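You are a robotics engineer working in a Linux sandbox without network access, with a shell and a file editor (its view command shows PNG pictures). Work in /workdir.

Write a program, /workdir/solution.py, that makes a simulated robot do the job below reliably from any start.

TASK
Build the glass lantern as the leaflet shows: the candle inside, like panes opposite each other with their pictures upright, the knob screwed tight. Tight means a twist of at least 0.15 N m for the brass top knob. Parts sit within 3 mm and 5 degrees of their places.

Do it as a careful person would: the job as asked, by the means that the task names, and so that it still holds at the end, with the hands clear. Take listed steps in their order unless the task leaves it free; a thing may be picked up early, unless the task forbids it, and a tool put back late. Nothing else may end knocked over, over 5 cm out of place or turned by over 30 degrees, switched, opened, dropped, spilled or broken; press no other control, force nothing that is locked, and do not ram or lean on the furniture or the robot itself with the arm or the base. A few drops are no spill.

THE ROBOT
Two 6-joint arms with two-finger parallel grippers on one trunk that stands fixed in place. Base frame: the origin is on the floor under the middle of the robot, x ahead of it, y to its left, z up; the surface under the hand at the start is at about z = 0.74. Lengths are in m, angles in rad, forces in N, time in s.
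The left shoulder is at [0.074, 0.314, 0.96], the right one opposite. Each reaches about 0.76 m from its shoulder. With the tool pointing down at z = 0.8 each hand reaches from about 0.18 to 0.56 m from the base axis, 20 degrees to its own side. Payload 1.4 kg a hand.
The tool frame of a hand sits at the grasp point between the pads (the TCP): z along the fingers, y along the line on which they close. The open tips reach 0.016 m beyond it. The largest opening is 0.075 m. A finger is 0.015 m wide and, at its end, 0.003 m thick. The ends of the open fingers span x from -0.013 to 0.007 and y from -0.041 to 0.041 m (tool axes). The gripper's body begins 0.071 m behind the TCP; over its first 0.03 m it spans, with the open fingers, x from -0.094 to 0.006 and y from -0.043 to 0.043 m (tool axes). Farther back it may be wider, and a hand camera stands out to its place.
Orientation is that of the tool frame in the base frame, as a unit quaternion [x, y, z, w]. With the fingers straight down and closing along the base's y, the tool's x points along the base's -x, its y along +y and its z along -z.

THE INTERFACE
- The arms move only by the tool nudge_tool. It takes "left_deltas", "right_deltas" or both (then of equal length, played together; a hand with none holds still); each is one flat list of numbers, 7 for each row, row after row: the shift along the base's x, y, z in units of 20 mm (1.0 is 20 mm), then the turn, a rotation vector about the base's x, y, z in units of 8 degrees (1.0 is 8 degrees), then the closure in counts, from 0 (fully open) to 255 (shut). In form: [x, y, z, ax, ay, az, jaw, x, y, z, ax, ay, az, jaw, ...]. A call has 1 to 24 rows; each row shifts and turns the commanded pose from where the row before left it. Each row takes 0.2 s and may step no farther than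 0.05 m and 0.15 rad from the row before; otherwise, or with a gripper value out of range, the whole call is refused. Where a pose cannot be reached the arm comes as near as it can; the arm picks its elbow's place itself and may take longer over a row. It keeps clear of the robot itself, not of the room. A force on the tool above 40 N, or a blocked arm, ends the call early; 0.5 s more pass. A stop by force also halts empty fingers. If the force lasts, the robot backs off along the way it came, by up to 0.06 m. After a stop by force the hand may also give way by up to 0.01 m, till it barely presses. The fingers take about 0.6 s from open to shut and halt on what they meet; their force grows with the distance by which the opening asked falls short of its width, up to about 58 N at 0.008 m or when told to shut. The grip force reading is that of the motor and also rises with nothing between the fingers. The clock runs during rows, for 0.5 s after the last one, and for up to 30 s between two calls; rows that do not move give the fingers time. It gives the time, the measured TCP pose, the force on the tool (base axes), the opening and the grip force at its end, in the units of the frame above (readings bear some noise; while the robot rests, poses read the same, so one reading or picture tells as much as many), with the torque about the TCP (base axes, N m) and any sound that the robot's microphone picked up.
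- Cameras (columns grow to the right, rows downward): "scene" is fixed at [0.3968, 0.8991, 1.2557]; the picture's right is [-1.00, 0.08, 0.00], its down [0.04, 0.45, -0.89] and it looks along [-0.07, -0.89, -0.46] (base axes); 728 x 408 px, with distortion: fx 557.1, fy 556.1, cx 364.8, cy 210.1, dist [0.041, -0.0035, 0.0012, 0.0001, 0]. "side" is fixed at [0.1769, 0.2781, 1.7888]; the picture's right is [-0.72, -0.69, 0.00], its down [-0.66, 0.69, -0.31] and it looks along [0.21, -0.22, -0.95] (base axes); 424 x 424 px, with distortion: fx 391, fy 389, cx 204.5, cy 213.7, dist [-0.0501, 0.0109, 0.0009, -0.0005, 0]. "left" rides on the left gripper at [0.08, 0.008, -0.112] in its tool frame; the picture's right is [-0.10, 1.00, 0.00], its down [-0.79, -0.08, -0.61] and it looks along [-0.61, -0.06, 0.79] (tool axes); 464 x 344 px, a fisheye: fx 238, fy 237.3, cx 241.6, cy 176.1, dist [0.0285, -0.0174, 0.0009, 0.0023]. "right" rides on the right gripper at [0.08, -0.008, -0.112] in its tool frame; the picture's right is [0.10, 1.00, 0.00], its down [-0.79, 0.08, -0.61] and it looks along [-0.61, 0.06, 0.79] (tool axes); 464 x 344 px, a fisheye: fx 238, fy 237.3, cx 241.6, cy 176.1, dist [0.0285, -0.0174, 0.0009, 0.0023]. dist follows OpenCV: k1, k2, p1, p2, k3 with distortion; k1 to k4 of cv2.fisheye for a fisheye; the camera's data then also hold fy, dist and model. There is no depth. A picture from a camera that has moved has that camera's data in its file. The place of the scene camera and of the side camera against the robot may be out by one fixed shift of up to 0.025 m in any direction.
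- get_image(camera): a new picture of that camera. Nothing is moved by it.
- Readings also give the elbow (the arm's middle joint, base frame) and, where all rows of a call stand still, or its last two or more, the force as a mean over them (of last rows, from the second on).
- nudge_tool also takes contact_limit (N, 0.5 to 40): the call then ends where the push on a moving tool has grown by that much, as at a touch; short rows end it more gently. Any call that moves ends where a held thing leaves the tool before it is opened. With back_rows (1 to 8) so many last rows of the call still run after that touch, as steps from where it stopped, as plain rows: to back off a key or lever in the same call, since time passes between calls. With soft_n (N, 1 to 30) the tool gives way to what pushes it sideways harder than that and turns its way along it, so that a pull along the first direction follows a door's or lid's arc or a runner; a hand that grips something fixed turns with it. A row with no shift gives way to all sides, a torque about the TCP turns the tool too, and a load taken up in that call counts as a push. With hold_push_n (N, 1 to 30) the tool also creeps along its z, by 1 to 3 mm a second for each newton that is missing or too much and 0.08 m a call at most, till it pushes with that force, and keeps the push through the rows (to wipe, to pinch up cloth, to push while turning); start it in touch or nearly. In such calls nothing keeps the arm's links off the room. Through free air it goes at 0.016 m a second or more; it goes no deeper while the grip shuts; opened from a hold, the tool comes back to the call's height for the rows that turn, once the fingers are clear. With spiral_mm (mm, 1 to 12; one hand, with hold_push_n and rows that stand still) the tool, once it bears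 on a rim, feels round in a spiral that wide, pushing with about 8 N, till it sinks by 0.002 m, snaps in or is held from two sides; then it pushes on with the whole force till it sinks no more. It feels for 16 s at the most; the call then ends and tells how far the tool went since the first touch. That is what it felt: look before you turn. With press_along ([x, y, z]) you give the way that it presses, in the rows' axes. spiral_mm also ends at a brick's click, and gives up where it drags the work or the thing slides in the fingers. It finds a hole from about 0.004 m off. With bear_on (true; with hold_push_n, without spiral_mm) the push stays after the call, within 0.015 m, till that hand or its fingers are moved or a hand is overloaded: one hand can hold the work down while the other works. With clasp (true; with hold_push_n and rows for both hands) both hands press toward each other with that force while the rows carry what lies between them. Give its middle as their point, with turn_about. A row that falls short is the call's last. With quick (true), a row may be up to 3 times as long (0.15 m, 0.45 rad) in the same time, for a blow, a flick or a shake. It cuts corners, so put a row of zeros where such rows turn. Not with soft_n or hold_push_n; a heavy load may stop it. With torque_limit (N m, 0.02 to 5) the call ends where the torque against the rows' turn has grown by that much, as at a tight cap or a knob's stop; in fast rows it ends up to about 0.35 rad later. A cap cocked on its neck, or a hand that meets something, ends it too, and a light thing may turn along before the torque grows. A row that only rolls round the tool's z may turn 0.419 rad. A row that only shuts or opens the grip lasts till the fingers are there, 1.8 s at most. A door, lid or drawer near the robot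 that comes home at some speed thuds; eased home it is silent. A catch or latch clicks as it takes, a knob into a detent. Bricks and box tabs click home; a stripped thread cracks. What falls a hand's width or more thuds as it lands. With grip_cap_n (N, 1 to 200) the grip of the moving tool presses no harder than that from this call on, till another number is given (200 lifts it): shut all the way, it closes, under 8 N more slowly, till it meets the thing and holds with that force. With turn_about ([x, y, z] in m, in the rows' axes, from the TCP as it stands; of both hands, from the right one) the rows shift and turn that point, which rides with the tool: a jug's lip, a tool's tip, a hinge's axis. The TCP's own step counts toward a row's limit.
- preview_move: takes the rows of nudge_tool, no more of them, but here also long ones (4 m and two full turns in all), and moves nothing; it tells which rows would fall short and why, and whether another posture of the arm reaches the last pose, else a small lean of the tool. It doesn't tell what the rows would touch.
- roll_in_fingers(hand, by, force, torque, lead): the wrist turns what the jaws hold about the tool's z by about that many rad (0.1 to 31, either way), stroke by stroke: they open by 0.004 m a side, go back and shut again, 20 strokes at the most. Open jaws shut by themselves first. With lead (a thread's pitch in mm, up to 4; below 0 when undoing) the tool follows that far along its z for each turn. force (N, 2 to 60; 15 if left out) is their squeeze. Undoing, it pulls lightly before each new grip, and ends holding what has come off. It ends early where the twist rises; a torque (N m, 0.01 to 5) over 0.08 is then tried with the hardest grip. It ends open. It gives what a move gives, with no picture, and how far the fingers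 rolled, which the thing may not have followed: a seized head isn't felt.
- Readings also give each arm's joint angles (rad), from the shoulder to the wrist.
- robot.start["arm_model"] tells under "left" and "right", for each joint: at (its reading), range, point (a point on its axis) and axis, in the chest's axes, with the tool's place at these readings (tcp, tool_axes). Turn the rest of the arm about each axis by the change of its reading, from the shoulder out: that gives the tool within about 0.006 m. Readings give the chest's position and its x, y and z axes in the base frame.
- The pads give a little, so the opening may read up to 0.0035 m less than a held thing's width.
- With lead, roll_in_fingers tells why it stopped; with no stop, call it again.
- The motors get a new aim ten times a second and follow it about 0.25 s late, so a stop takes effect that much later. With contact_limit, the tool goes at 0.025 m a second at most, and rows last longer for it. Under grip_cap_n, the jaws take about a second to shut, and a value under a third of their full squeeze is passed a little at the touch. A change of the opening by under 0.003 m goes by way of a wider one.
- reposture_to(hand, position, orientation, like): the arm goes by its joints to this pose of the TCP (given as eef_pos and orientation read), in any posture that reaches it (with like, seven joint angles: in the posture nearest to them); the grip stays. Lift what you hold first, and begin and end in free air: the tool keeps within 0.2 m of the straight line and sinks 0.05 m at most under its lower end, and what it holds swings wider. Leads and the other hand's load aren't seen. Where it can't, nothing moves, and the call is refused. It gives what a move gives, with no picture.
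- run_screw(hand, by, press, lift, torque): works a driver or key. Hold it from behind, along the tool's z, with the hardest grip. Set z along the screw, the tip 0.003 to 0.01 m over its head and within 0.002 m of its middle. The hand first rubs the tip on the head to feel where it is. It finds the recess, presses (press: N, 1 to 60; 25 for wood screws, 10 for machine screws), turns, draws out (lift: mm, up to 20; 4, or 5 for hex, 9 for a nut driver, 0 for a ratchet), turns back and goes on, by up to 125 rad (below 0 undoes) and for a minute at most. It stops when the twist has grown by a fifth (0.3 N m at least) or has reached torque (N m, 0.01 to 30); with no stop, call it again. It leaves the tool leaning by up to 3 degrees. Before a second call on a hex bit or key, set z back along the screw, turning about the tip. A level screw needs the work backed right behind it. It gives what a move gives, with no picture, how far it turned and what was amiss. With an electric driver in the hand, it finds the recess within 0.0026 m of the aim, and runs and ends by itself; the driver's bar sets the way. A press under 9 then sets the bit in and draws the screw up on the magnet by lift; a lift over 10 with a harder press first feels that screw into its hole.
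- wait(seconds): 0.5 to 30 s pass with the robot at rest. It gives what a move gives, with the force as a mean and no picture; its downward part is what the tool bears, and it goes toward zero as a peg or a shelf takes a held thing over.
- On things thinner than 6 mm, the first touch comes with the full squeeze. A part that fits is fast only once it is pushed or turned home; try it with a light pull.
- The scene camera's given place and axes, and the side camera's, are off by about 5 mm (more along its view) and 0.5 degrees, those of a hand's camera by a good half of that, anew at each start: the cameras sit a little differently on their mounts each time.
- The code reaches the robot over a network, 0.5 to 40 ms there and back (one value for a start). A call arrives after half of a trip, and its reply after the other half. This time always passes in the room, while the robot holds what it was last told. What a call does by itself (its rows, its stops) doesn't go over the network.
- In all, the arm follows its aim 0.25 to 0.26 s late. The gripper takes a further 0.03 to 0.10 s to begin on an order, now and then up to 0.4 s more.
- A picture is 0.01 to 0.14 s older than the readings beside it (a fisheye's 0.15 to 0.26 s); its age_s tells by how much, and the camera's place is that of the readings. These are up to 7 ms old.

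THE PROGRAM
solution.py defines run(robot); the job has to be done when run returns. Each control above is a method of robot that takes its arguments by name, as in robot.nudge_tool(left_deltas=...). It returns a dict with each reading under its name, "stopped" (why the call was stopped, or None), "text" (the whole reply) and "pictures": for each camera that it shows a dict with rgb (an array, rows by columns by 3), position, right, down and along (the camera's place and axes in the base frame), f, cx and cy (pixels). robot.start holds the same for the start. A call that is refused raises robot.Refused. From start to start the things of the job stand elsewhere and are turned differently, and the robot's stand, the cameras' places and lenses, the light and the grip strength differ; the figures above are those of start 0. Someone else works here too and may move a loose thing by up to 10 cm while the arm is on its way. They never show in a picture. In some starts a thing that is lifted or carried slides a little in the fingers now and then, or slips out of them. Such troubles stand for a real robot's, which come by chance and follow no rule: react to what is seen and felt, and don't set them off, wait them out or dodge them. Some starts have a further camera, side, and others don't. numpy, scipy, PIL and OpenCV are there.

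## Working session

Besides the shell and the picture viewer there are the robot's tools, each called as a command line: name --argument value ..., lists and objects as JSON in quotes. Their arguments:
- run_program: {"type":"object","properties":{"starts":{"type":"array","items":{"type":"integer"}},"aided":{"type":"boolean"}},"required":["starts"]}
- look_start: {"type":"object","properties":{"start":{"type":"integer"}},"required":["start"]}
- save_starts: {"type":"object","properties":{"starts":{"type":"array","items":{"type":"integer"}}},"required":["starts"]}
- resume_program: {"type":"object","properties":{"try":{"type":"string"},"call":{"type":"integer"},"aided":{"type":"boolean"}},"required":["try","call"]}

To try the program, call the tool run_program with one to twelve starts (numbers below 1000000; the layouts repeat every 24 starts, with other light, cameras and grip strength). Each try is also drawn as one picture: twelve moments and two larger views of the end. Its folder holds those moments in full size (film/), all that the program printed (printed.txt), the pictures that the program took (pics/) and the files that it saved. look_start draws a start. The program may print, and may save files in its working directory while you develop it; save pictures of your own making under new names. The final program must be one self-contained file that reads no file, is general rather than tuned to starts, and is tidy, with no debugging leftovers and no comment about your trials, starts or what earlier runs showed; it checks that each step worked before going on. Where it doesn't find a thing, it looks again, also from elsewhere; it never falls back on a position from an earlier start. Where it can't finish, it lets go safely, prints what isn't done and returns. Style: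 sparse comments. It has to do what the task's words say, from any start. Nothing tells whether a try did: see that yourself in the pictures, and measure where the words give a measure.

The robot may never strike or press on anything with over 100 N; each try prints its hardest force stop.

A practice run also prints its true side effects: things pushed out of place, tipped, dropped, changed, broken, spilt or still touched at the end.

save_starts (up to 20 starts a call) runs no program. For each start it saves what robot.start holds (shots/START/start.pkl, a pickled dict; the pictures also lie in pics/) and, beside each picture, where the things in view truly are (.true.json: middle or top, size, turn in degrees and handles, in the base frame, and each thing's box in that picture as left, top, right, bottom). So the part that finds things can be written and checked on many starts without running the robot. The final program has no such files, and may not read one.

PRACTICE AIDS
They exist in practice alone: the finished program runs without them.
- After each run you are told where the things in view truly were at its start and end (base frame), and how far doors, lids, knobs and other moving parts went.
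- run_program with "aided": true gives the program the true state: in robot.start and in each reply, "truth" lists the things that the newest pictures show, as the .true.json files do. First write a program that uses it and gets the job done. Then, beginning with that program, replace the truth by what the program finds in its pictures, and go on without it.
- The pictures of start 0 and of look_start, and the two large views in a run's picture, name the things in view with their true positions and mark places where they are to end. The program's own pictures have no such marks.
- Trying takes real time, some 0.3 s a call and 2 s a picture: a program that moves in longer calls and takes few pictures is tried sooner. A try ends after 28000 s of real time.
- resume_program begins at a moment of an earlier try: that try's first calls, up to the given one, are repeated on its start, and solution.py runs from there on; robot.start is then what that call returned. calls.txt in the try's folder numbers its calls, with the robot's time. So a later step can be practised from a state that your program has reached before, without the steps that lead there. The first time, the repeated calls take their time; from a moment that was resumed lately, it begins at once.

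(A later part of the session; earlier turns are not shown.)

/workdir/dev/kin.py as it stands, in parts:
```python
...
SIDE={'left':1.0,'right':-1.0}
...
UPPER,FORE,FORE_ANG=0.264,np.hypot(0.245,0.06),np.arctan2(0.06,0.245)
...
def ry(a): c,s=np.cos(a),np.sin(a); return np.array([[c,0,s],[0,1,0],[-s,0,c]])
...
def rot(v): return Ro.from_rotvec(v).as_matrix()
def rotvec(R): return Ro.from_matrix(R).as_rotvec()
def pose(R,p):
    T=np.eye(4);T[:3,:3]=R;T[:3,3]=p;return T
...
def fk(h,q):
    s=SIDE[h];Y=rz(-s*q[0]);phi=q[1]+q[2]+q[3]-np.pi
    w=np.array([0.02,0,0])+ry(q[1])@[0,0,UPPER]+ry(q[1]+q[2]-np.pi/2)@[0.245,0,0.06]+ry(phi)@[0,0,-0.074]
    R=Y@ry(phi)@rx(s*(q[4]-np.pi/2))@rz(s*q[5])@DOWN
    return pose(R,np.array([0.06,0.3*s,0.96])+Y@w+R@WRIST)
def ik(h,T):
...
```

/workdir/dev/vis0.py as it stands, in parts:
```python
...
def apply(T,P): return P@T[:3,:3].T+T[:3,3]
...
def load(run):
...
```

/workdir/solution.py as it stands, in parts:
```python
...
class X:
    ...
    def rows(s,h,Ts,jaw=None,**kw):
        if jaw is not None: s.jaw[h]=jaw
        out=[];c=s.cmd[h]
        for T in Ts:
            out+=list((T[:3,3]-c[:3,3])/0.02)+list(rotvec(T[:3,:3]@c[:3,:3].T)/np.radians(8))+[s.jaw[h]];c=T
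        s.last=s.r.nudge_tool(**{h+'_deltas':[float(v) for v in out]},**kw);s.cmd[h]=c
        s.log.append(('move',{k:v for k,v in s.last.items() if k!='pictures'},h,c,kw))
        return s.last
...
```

View /workdir/v/b.png

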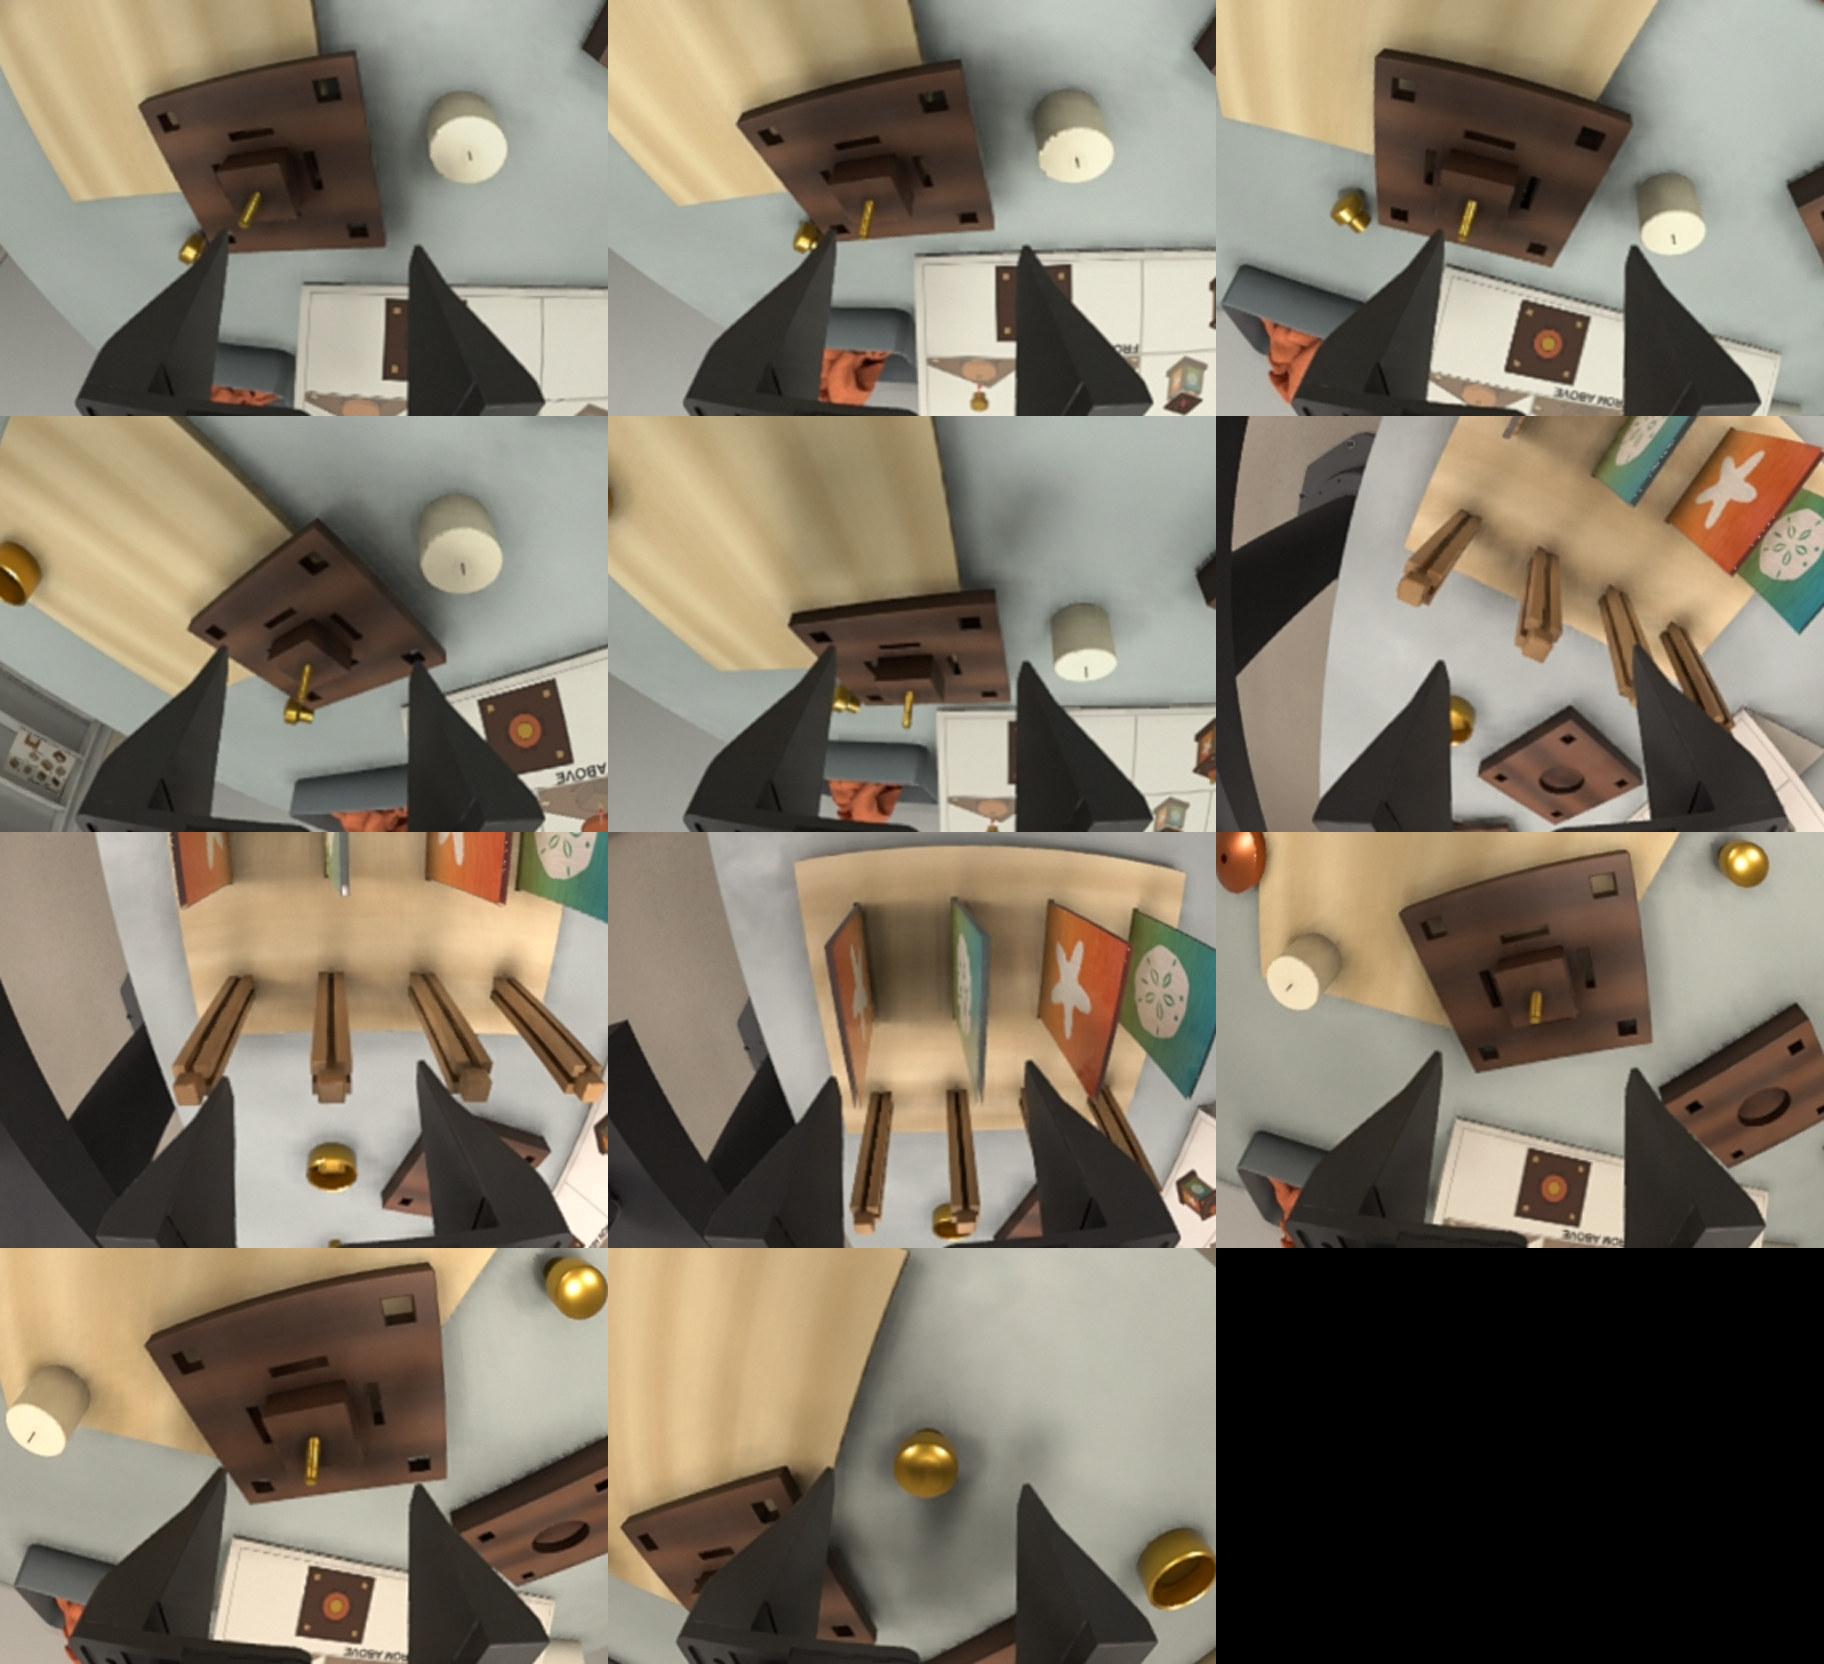

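```bash
cd /workdir; cat > /tmp/c.py <<'E'
import sys; sys.path.insert(0,'/workdir/dev')
from vis0 import *
import pickle
np.set_printoptions(precision=1,suppress=True,linewidth=200)
def rd(r,h): return ik(h,pose(Ro.from_quat(r[h+'_orientation']).as_matrix(),r[h+'_eef_pos']))[0]
L=pickle.load(open('runs/003_start0/log.pkl','rb'));last=None;n=0
for e in L:
    if e[0]=='move' and e[2]=='left':
        q=np.delete(e[1]['left_joint angles'],2);qc=ik('left',e[3])[0]
        if last is not None and n<30: print(n,'dcmd',(qc-last[1])*1e3,'dq',(q-last[0])*1e3,'lag',(qc-q)*1e3)
        last=q,qc;n+=1
def torque(h,q):
    def U(q):
        e=ry(q[1])@[0,0,UPPER];w=e+ry(q[1]+q[2]-np.pi/2)@[0.245,0,0.06];T=fk(h,q)
        return 9.81*(1.4*e[2]/2+1.0*(e[2]+w[2])/2+0.5*w[2]+1.0*(apply(T,np.array([-0.04,0,-0.11]))[2]))
    return -np.array([(U(q+1e-5*e)-U(q))/1e-5 for e in np.eye(6)])
for run in ('004_start14','004_start23','004_start11','004_start9'):
  L=pickle.load(open(f'runs/{run}/log.pkl','rb'))
  for h in SIDE:
    D=[];prev=None
    for e in L:
        if e[0]=='move' and e[2]==h:
            if 'out of reach' in e[1]['text']: break
            T=e[3];q=np.delete(e[1][h+'_joint angles'],2);qc=ik(h,T)[0]
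            if prev is not None and np.linalg.norm(T[:3,3]-prev[:3,3])>0.02:
                w=rotvec(T[:3,:3]@prev[:3,:3].T);U=pose(rot(-0.1*w)@T[:3,:3],T[:3,3]-0.1*(T[:3,3]-prev[:3,3]));D.append((qc-q,qc-ik(h,U)[0],torque(h,q)))
            prev=T
    if len(D)<8: continue
    lag,d,t=map(np.array,zip(*D));o=[]
    for j in range(6):
        ok=abs(d[:,j])>0.004;A=np.c_[np.sign(d[ok,j]),np.ones(ok.sum()),t[ok,j]];x=np.linalg.solve(A.T@A+np.diag([0,0.1,0.01]),A.T@lag[ok,j]);o.append(f'd{x[0]*1e3:5.1f} b{x[1]*1e3:5.1f} g{x[2]*1e3:5.1f} s{np.std(A@x-lag[ok,j])*1e3:4.1f}')
    print(run[4:],h[0],len(D),' | '.join(o))
E
python /tmp/c.py
```

```text
1 dcmd [0. 0. 0. 0. 0. 0.] dq [ 2. -2.  0.  0.  2.  0.] lag [ 4.1 -0.2 -0.7  1.5 -0.2  4.1]
2 dcmd [0. 0. 0. 0. 0. 0.] dq [0. 0. 0. 0. 0. 0.] lag [ 4.1 -0.2 -0.7  1.5 -0.2  4.1]
3 dcmd [0. 0. 0. 0. 0. 0.] dq [0. 0. 0. 0. 0. 0.] lag [ 4.1 -0.2 -0.7  1.5 -0.2  4.1]
4 dcmd [ 3.1  7.  -6.5 -0.5  0.   3.1] dq [ 1.  2. -2.  0.  0.  0.] lag [ 6.2  4.7 -5.2  1.1 -0.2  7.2]
5 dcmd [ 3.   7.  -6.6 -0.4  0.   3. ] dq [ 2.  7. -5.  0.  0.  3.] lag [ 7.2  4.7 -6.8  0.7 -0.2  7.2]
6 dcmd [ 3.   7.  -6.6 -0.3  0.   3. ] dq [ 2.  5. -9.  2.  0.  2.] lag [ 8.2  6.7 -4.4 -1.7 -0.2  8.2]
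7 dcmd [ 2.9  7.  -6.7 -0.3  0.   2.9] dq [ 5.  7. -5.  0.  0.  3.] lag [ 6.1  6.7 -6.1 -2.  -0.2  8.1]
8 dcmd [-2.9 -7.   6.7  0.3  0.  -2.9] dq [-2.  0.  0.  0.  0.  2.] lag [ 5.2 -0.3  0.6 -1.7 -0.2  3.2]
9 dcmd [-3.  -7.   6.6  0.3  0.  -3. ] dq [-3. -3.  2.  0.  0. -2.] lag [ 5.2 -4.3  5.2 -1.3 -0.2  2.2]
10 dcmd [-3.  -7.   6.6  0.4  0.  -3. ] dq [ 0. -9.  8.  2.  0. -3.] lag [ 2.2 -2.3  3.8 -2.9 -0.2  2.2]
11 dcmd [-3.1 -7.   6.5  0.5  0.  -3.1] dq [-4. -7.  6.  0.  0. -2.] lag [ 3.1 -2.2  4.3 -2.5 -0.2  1.1]
12 dcmd [-7.2  3.  -2.8 -0.2  0.  -7.2] dq [-5.  0.  3. -4.  0. -5.] lag [ 0.9  0.8 -1.5  1.3 -0.2 -1.1]
13 dcmd [-7.2  3.  -2.9 -0.2  0.  -7.2] dq [-7.  0. -3.  2.  0. -7.] lag [ 0.8  3.8 -1.4 -0.9 -0.2 -1.2]
14 dcmd [-7.1  3.1 -2.9 -0.2  0.  -7.1] dq [-7.  0.  0.  0.  0. -7.] lag [ 0.7  6.9 -4.3 -1.1 -0.2 -1.3]
15 dcmd [-7.1  3.1 -3.  -0.2  0.  -7.1] dq [-7.  5. -2.  0.  0. -7.] lag [ 0.6  5.1 -5.2 -1.2 -0.2 -1.4]
16 dcmd [ 7.1 -3.1  3.   0.2  0.   7.1] dq [4. 0. 0. 0. 0. 3.] lag [ 3.7  1.9 -2.3 -1.1 -0.2  2.7]
17 dcmd [ 7.1 -3.1  2.9  0.2  0.   7.1] dq [7. 0. 0. 0. 0. 6.] lag [ 3.8 -1.2  0.6 -0.9 -0.2  3.8]
18 dcmd [ 7.2 -3.   2.9  0.2  0.   7.2] dq [ 8. -1.  0.  0.  0.  8.] lag [ 2.9 -3.2  3.5 -0.7 -0.2  2.9]
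19 dcmd [ 7.2 -3.   2.8  0.2  0.   7.2] dq [ 7. -2.  2.  0.  0.  7.] lag [ 3.1 -4.2  4.3 -0.5 -0.2  3.1]
20 dcmd [ 0.  -0.5  8.4 -7.9  0.   0. ] dq [ 0. -2.  8. -5.  0.  0.] lag [ 3.1 -2.7  4.7 -3.4 -0.2  3.1]
21 dcmd [ 0.  -0.4  8.3 -7.9  0.   0. ] dq [ 0.  0.  9. -7.  0.  0.] lag [ 3.1 -3.1  4.  -4.3 -0.2  3.1]
22 dcmd [ 0.  -0.4  8.3 -7.9  0.   0. ] dq [  2.   0.  11. -12.   0.   2.] lag [ 1.1 -3.5  1.3 -0.2 -0.2  1.1]
23 dcmd [ 0.  -0.3  8.2 -7.9  0.   0. ] dq [-2.  0.  5. -7.  0.  0.] lag [ 3.1 -3.8  4.5 -1.1 -0.2  1.1]
24 dcmd [ 0.   0.3 -8.2  7.9  0.   0. ] dq [ 0.  0. -2.  5.  0.  0.] lag [ 3.1 -3.5 -1.7  1.8 -0.2  1.1]
25 dcmd [ 0.   0.4 -8.3  7.9  0.   0. ] dq [  0.   0. -10.   7.   0.   0.] lag [ 3.1 -3.1  0.   2.7 -0.2  1.1]
26 dcmd [ 0.   0.4 -8.3  7.9  0.   0. ] dq [ 2.  0. -6.  9.  0.  0.] lag [ 1.1 -2.7 -2.3  1.6 -0.2  1.1]
27 dcmd [ 0.   0.5 -8.4  7.9  0.   0. ] dq [  0.   0. -10.   7.   0.   0.] lag [ 1.1 -2.2 -0.7  2.5 -0.2  1.1]
28 dcmd [ 368.7  114.6   45.2 -159.7    0.   368.7] dq [ 370.  112.   38. -151.   -7.  370.] lag [-0.2  0.3  6.4 -6.2  6.8 -0.2]
29 dcmd [ 110.6  351.3 -313.7  -37.6    0.  -936.6] dq [ 107.  345. -303.  -45.    5. -932.] lag [ 3.4  6.6 -4.3  1.2  1.8 -4.8]
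start14 r 19 d  2.4 b -0.9 g  0.0 s 2.8 | d  7.4 b  2.9 g -0.9 s 4.6 | d  4.0 b  9.8 g -1.7 s 7.0 | d  3.6 b  1.5 g 15.5 s 4.8 | d  1.6 b  1.4 g-16.8 s 1.3 | d  4.0 b -2.1 g  0.1 s 2.8
start23 l 18 d  1.8 b  0.6 g  0.0 s 1.7 | d  5.2 b -0.2 g  0.3 s 2.7 | d  4.2 b -2.8 g  0.4 s 3.4 | d  3.8 b  0.6 g  2.4 s 3.7 | d  2.5 b  1.1 g -8.5 s 1.6 | d  2.9 b  1.9 g -4.1 s 2.5
start23 r 19 d  3.0 b  1.2 g  0.0 s 2.1 | d  4.0 b -2.4 g  0.1 s 2.4 | d  2.4 b  3.6 g -0.4 s 3.2 | d  1.5 b  0.5 g  3.2 s 3.7 | d  4.5 b  1.7 g 17.4 s 2.5 | d  2.1 b  0.5 g -2.7 s 1.9
start11 l 19 d  1.1 b -1.6 g  0.0 s 2.2 | d  3.7 b  3.4 g  0.5 s 2.3 | d  3.4 b-10.5 g  1.0 s 4.0 | d  0.7 b -0.2 g -7.0 s 4.1 | d  3.9 b -0.3 g  2.1 s 1.5 | d  1.8 b -0.2 g -0.1 s 3.5
start11 r 19 d  2.7 b -0.1 g  0.0 s 3.6 | d  4.9 b -3.3 g  0.3 s 3.8 | d  3.4 b -1.1 g  0.8 s 5.1 | d  2.2 b -2.0 g  7.0 s 3.5 | d  1.1 b  1.4 g-23.6 s 2.9 | d  3.6 b -1.9 g -1.5 s 3.9
start9 r 19 d  2.1 b  3.5 g  0.0 s 2.7 | d  3.0 b -8.6 g  0.0 s 9.2 | d -2.2 b -7.3 g  4.6 s20.1 | d -1.6 b -2.5 g-32.1 s11.1 | d  3.0 b  1.9 g -4.8 s 2.4 | d  2.6 b  5.4 g  5.2 s 3.2
```

```bash
mkdir -p /workdir/src && cd /workdir/src && cat > a_geom.py <<'E'
"""Builds the glass lantern: cup, candle, posts, panes, roof, cowl and knob."""
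import itertools

import cv2
import numpy as np
from scipy.spatial import ConvexHull
from scipy.spatial.transform import Rotation

# ---------------------------------------------------------------- geometry

X, Y, Z = np.eye(3)
DOWN = np.diag([-1.0, 1.0, -1.0])
TABLE = 0.74
rad = np.radians
norm = np.linalg.norm


class Trouble(Exception):
    """A step that did not work out."""


def rx(a):
    c, s = np.cos(a), np.sin(a)
    return np.array([[1, 0, 0], [0, c, -s], [0, s, c]])


def ry(a):
    c, s = np.cos(a), np.sin(a)
    return np.array([[c, 0, s], [0, 1, 0], [-s, 0, c]])


def rz(a):
    c, s = np.cos(a), np.sin(a)
    return np.array([[c, -s, 0], [s, c, 0], [0, 0, 1]])


def rot(v):
    return cv2.Rodrigues(np.array(v, float))[0]


def rotvec(R):
    return Rotation.from_matrix(R).as_rotvec()


def skew(v):
    return np.array([[0, -v[2], v[1]], [v[2], 0, -v[0]], [-v[1], v[0], 0]])


def unit(v):
    return v / (norm(v, axis=-1, keepdims=True) + 1e-12)


def pose(R=np.eye(3), p=0):
    T = np.eye(4)
    T[:3, :3], T[:3, 3] = R, p
    return T


def shift(*p):
    return pose(p=p)


def inv(T):
    return pose(T[:3, :3].T, -T[:3, :3].T @ T[:3, 3])


def apply(T, points):
    return points @ T[:3, :3].T + T[:3, 3]


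def twist(x):
    return pose(rot(x[3:]), x[:3])


def untwist(T):
    return np.r_[T[:3, 3], rotvec(T[:3, :3])]


def adjoint(T):
    A = np.zeros((6, 6))
    A[:3, :3] = A[3:, 3:] = T[:3, :3]
    A[:3, 3:] = skew(T[:3, 3]) @ T[:3, :3]
    return A


def blend(A, B, t):
    turn = rotvec(B[:3, :3] @ A[:3, :3].T)
    return pose(rot(t * turn) @ A[:3, :3], A[:3, 3] + t * (B[:3, 3] - A[:3, 3]))


def lean(T):
    return np.arccos(np.clip(T[2, 2], -1, 1))


def heading(T):
    return np.arctan2(T[1, 0] - T[0, 1], T[0, 0] + T[1, 1])


def corners(lo, hi):
    return np.array(list(itertools.product(*zip(lo, hi))), float)


class Solid:
    """A convex body, kept as its bounding planes."""

    def __init__(self, points):
        self.points = np.array(points, float)
        planes = np.unique(ConvexHull(self.points).equations.round(6), axis=0)
        self.normals, self.offsets = planes[:, :3], planes[:, 3]

    def distance(self, points):
        return (points @ self.normals.T + self.offsets).max(1)

    def hides(self, points, eye, grow):
        start = points @ self.normals.T + self.offsets - grow
        end = self.normals @ eye + self.offsets - grow
        t = start / (start - end + 1e-12)
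        enter = np.where(start > end, t, 0).max(1).clip(0)
        leave = np.where(start < end, t, 1).min(1).clip(None, 1)
        return enter < leave


# ---------------------------------------------------------------- kinematics

UPPER, FORE, FORE_ANGLE = 0.264, np.hypot(0.245, 0.06), np.arctan2(0.06, 0.245)
WRIST = np.array([0.044, 0, 0.1663])
LOWEST = np.array([-2.583, -1.536, 0.035, -1.536, 0.035, -2.059])
HIGHEST = np.array([3.019, 2.059, 3.054, 1.536, 3.107, 2.059])


def chain(side, q):
    """Joint points, joint axes and tool pose; side is 1 for the left arm, -1 for the right."""
    R = rz(-side * q[0])
    base = np.array([0.06, 0.3 * side, 0.96])
    shoulder = base + 0.02 * R[:, 0]
    elbow = shoulder + R @ ry(q[1]) @ [0, 0, UPPER]
    pitch = elbow + R @ ry(q[1] + q[2] - np.pi / 2) @ [0.245, 0, 0.06]
    P = R @ ry(q[1] + q[2] + q[3] - np.pi)
    wrist = pitch - 0.074 * P[:, 2]
    Q = P @ rx(side * (q[4] - np.pi / 2))
    tool = Q @ rz(side * q[5]) @ DOWN
    axes = np.array([-side * Z, R[:, 1], R[:, 1], R[:, 1], side * P[:, 0], side * Q[:, 2]])
    return np.array([base, shoulder, elbow, pitch, wrist, wrist]), axes, pose(tool, wrist + tool @ WRIST)


def joints_for(side, T):
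    """Joint angles for a tool pose, and how far they keep from the arm's limits."""
    R = T[:3, :3]
    w = T[:3, 3] - R @ WRIST - [0.06, 0.3 * side, 0.96]
    yaw = np.arctan2(w[1], w[0])
    M = rz(-yaw) @ R @ DOWN
    phi = np.arctan2(M[0, 2], M[2, 2])
    r, z = np.hypot(w[0], w[1]) - 0.02 + 0.074 * np.sin(phi), w[2] + 0.074 * np.cos(phi)
    span = np.hypot(r, z)
    bend = np.arccos(min(1, max(-1, (span ** 2 - UPPER ** 2 - FORE ** 2) / (2 * UPPER * FORE))))
    lift = np.arctan2(r, z) - np.arctan2(FORE * np.sin(bend), UPPER + FORE * np.cos(bend))
    q = np.array([-side * yaw, lift, bend + FORE_ANGLE, phi + np.pi - lift - bend - FORE_ANGLE,
                  np.pi / 2 - side * np.arcsin(min(1, max(-1, M[1, 2]))), side * np.arctan2(M[1, 0], M[1, 1])])
    return q, min((q - LOWEST).min(), (HIGHEST - q).min(), 10 * (UPPER + FORE - span))


def sag_torques(side, q):
    points, axes, tool = chain(side, q)
    places = np.array([points[1:3].mean(0), points[2:4].mean(0), points[4], apply(tool, np.array([-0.04, 0, -0.11]))])
    carried = np.array([[0, 0, 0, 0], [1.4, 1, 0.5, 1], [0, 1, 0.5, 1], [0, 0, 0.5, 1], [0, 0, 0, 1], [0, 0, 0, 1]])
    lever = carried @ places - carried.sum(1)[:, None] * points
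    return 9.81 * (axes[:, 1] * lever[:, 0] - axes[:, 0] * lever[:, 1])
E
cat > /workdir/dev/harness.py <<'E'
import pickle, sys, os, time
np.set_printoptions(precision=4,suppress=True,linewidth=170)
class Rec:
    """dev only: records all calls"""
    def __init__(s,robot): s._r=robot;s.start=robot.start;s.Refused=robot.Refused;s.log=[('start',{},robot.start)]
    def __getattr__(s,n):
        f=getattr(s._r,n)
        def g(**k):
            r=f(**k);s.log.append((n,k,r));return r
        return g
    def save(s): pickle.dump(s.log,open('log.pkl','wb'))
E
cat > /workdir/dev/e4.py <<'E'
SURVEY=[(-25,.30,.97,0,-10,0),(-15,.44,.96,0,20,0),(0,.36,.97,50,0,0),(15,.44,.96,0,20,0),(20,.28,.97,0,-10,0),(42,.46,.96,0,25,0),(45,.36,.97,-60,0,15),(52,.32,.97,30,-10,-15)]
def spot(s,a,r,z,turn,tilt,roll):
    a=-s*rad(a);return pose(rz(a-s*rad(turn))@ry(-rad(tilt))@rx(s*rad(roll))@DOWN,[0.06+r*np.cos(a),0.3*s+r*np.sin(a),z])
def run(robot):
    r=Rec(robot);S={'left':1,'right':-1}
    aim={h:np.delete(r.start[h+'_joint angles'],2) for h in S}
    def go(h,T):
        q,m=joints_for(S[h],T);n=int(abs(q-aim[h]).max()/0.085)+2;c=chain(S[h],aim[h])[2];rows=[]
        for t in list(np.arange(1,n+1)/n)+[1]:
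            U=chain(S[h],aim[h]+t*(q-aim[h]))[2];rows.append(list((U[:3,3]-c[:3,3])/0.02)+list(rotvec(U[:3,:3]@c[:3,:3].T)/rad(8))+[0]);c=U
        for i in range(0,len(rows),24):
            o=r.nudge_tool(**{h+'_deltas':[float(v) for w in rows[i:i+24] for v in w]})
            if 'reach' in o['text'] or o['stopped']: print(h,o['text'][:300])
        aim[h]=q
    try:
        for h in S: go(h,spot(S[h],-45,.2,.98,0,0,0))
        for h in S:
            for p in SURVEY: go(h,spot(S[h],*p));r.get_image(camera=h)
            go(h,spot(S[h],-45,.2,.98,0,0,0))
    finally: r.save()
E
cd /workdir; cat src/a_geom.py dev/harness.py dev/e4.py > solution.py; python - <<'E'
exec(open('/workdir/solution.py').read())
for p in SURVEY+[(-45,.2,.98,0,0,0)]:
    T=spot(1,*p);q,m=joints_for(1,T);print(q,round(m,2),abs(chain(1,q)[2]-T).max()<1e-9,sag_torques(1,q))
E
```

```text
[-0.4363  0.4416  1.3681  1.5065  1.5708 -0.    ] 0.03 True [ 0.      8.1669  4.6253 -0.3236 -0.     -0.    ]
[-0.2618  0.5023  1.2712  1.0191  1.5708  0.    ] 0.52 True [ 0.      9.4597  5.4699  0.5245 -0.      0.    ]
[ 0.0866  0.4629  1.2922  1.3865  1.5708 -0.7861] 0.15 True [ 0.      8.6145  4.9135 -0.0277 -0.0278 -0.    ]
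[0.2618 0.5023 1.2712 1.0191 1.5708 0.    ] 0.52 True [ 0.      9.4597  5.4699  0.5245 -0.      0.    ]
[0.3491 0.3598 1.4832 1.4731 1.5708 0.    ] 0.06 True [ 0.      7.5406  4.6228 -0.3236  0.      0.    ]
[0.733  0.4981 1.2952 0.912  1.5708 0.    ] 0.62 True [ 0.      9.5654  5.6062  0.658   0.     -0.    ]
[0.7459 0.6829 0.9768 1.7047 1.7094 1.0232] -0.17 True [ 0.      9.7397  4.51   -0.3824 -0.0421  0.0102]
[ 0.9034  0.6137  1.1346  1.675   1.4312 -0.5245] -0.14 True [ 0.      9.2237  4.4512 -0.4881  0.0551 -0.01  ]
[-0.7854 -0.1071  1.9268  1.322   1.5708 -0.    ] 0.21 True [ 0.      4.0233  4.9095 -0.0392  0.      0.    ]
```

```bash
cd /workdir; sed -i 's/^SURVEY=.*/SURVEY=[(-25,.28,.97,0,-10,0),(-15,.44,.96,0,20,0),(0,.36,.96,50,0,0),(15,.44,.96,0,20,0),(20,.26,.97,0,-10,0),(42,.46,.96,0,25,0),(45,.40,.96,-60,10,-20),(50,.32,.96,40,-10,20)]/' dev/e4.py; cat src/a_geom.py dev/harness.py dev/e4.py > solution.py; python - <<'E'
exec(open('/workdir/solution.py').read())
for p in SURVEY+[(-45,.2,.98,0,0,0)]:
    T=spot(1,*p);q,m=joints_for(1,T);print(q,round(m,2),T[:3,3])
E
```

```text
[-0.4363  0.3598  1.4832  1.4731  1.5708 -0.    ] 0.06 [0.3138 0.4183 0.97  ]
[-0.2618  0.5023  1.2712  1.0191  1.5708  0.    ] 0.52 [0.485  0.4139 0.96  ]
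[ 0.0866  0.4614  1.3341  1.3461  1.5708 -0.7861] 0.19 [0.42 0.3  0.96]
[0.2618 0.5023 1.2712 1.0191 1.5708 0.    ] 0.52 [0.485  0.1861 0.96  ]
[0.3491 0.2811 1.5879 1.4471 1.5708 0.    ] 0.09 [0.3043 0.2111 0.97  ]
[0.733  0.4981 1.2952 0.912  1.5708 0.    ] 0.62 [ 0.4018 -0.0078  0.96  ]
[0.6676 0.2405 1.6745 0.8447 1.4968 0.9129] 0.69 [0.3428 0.0172 0.96  ]
[ 1.1302  0.3032  1.6338  1.2065  1.9595 -0.4711] 0.33 [0.2657 0.0549 0.96  ]
[-0.7854 -0.1071  1.9268  1.322   1.5708 -0.    ] 0.21 [0.2014 0.4414 0.98  ]
```

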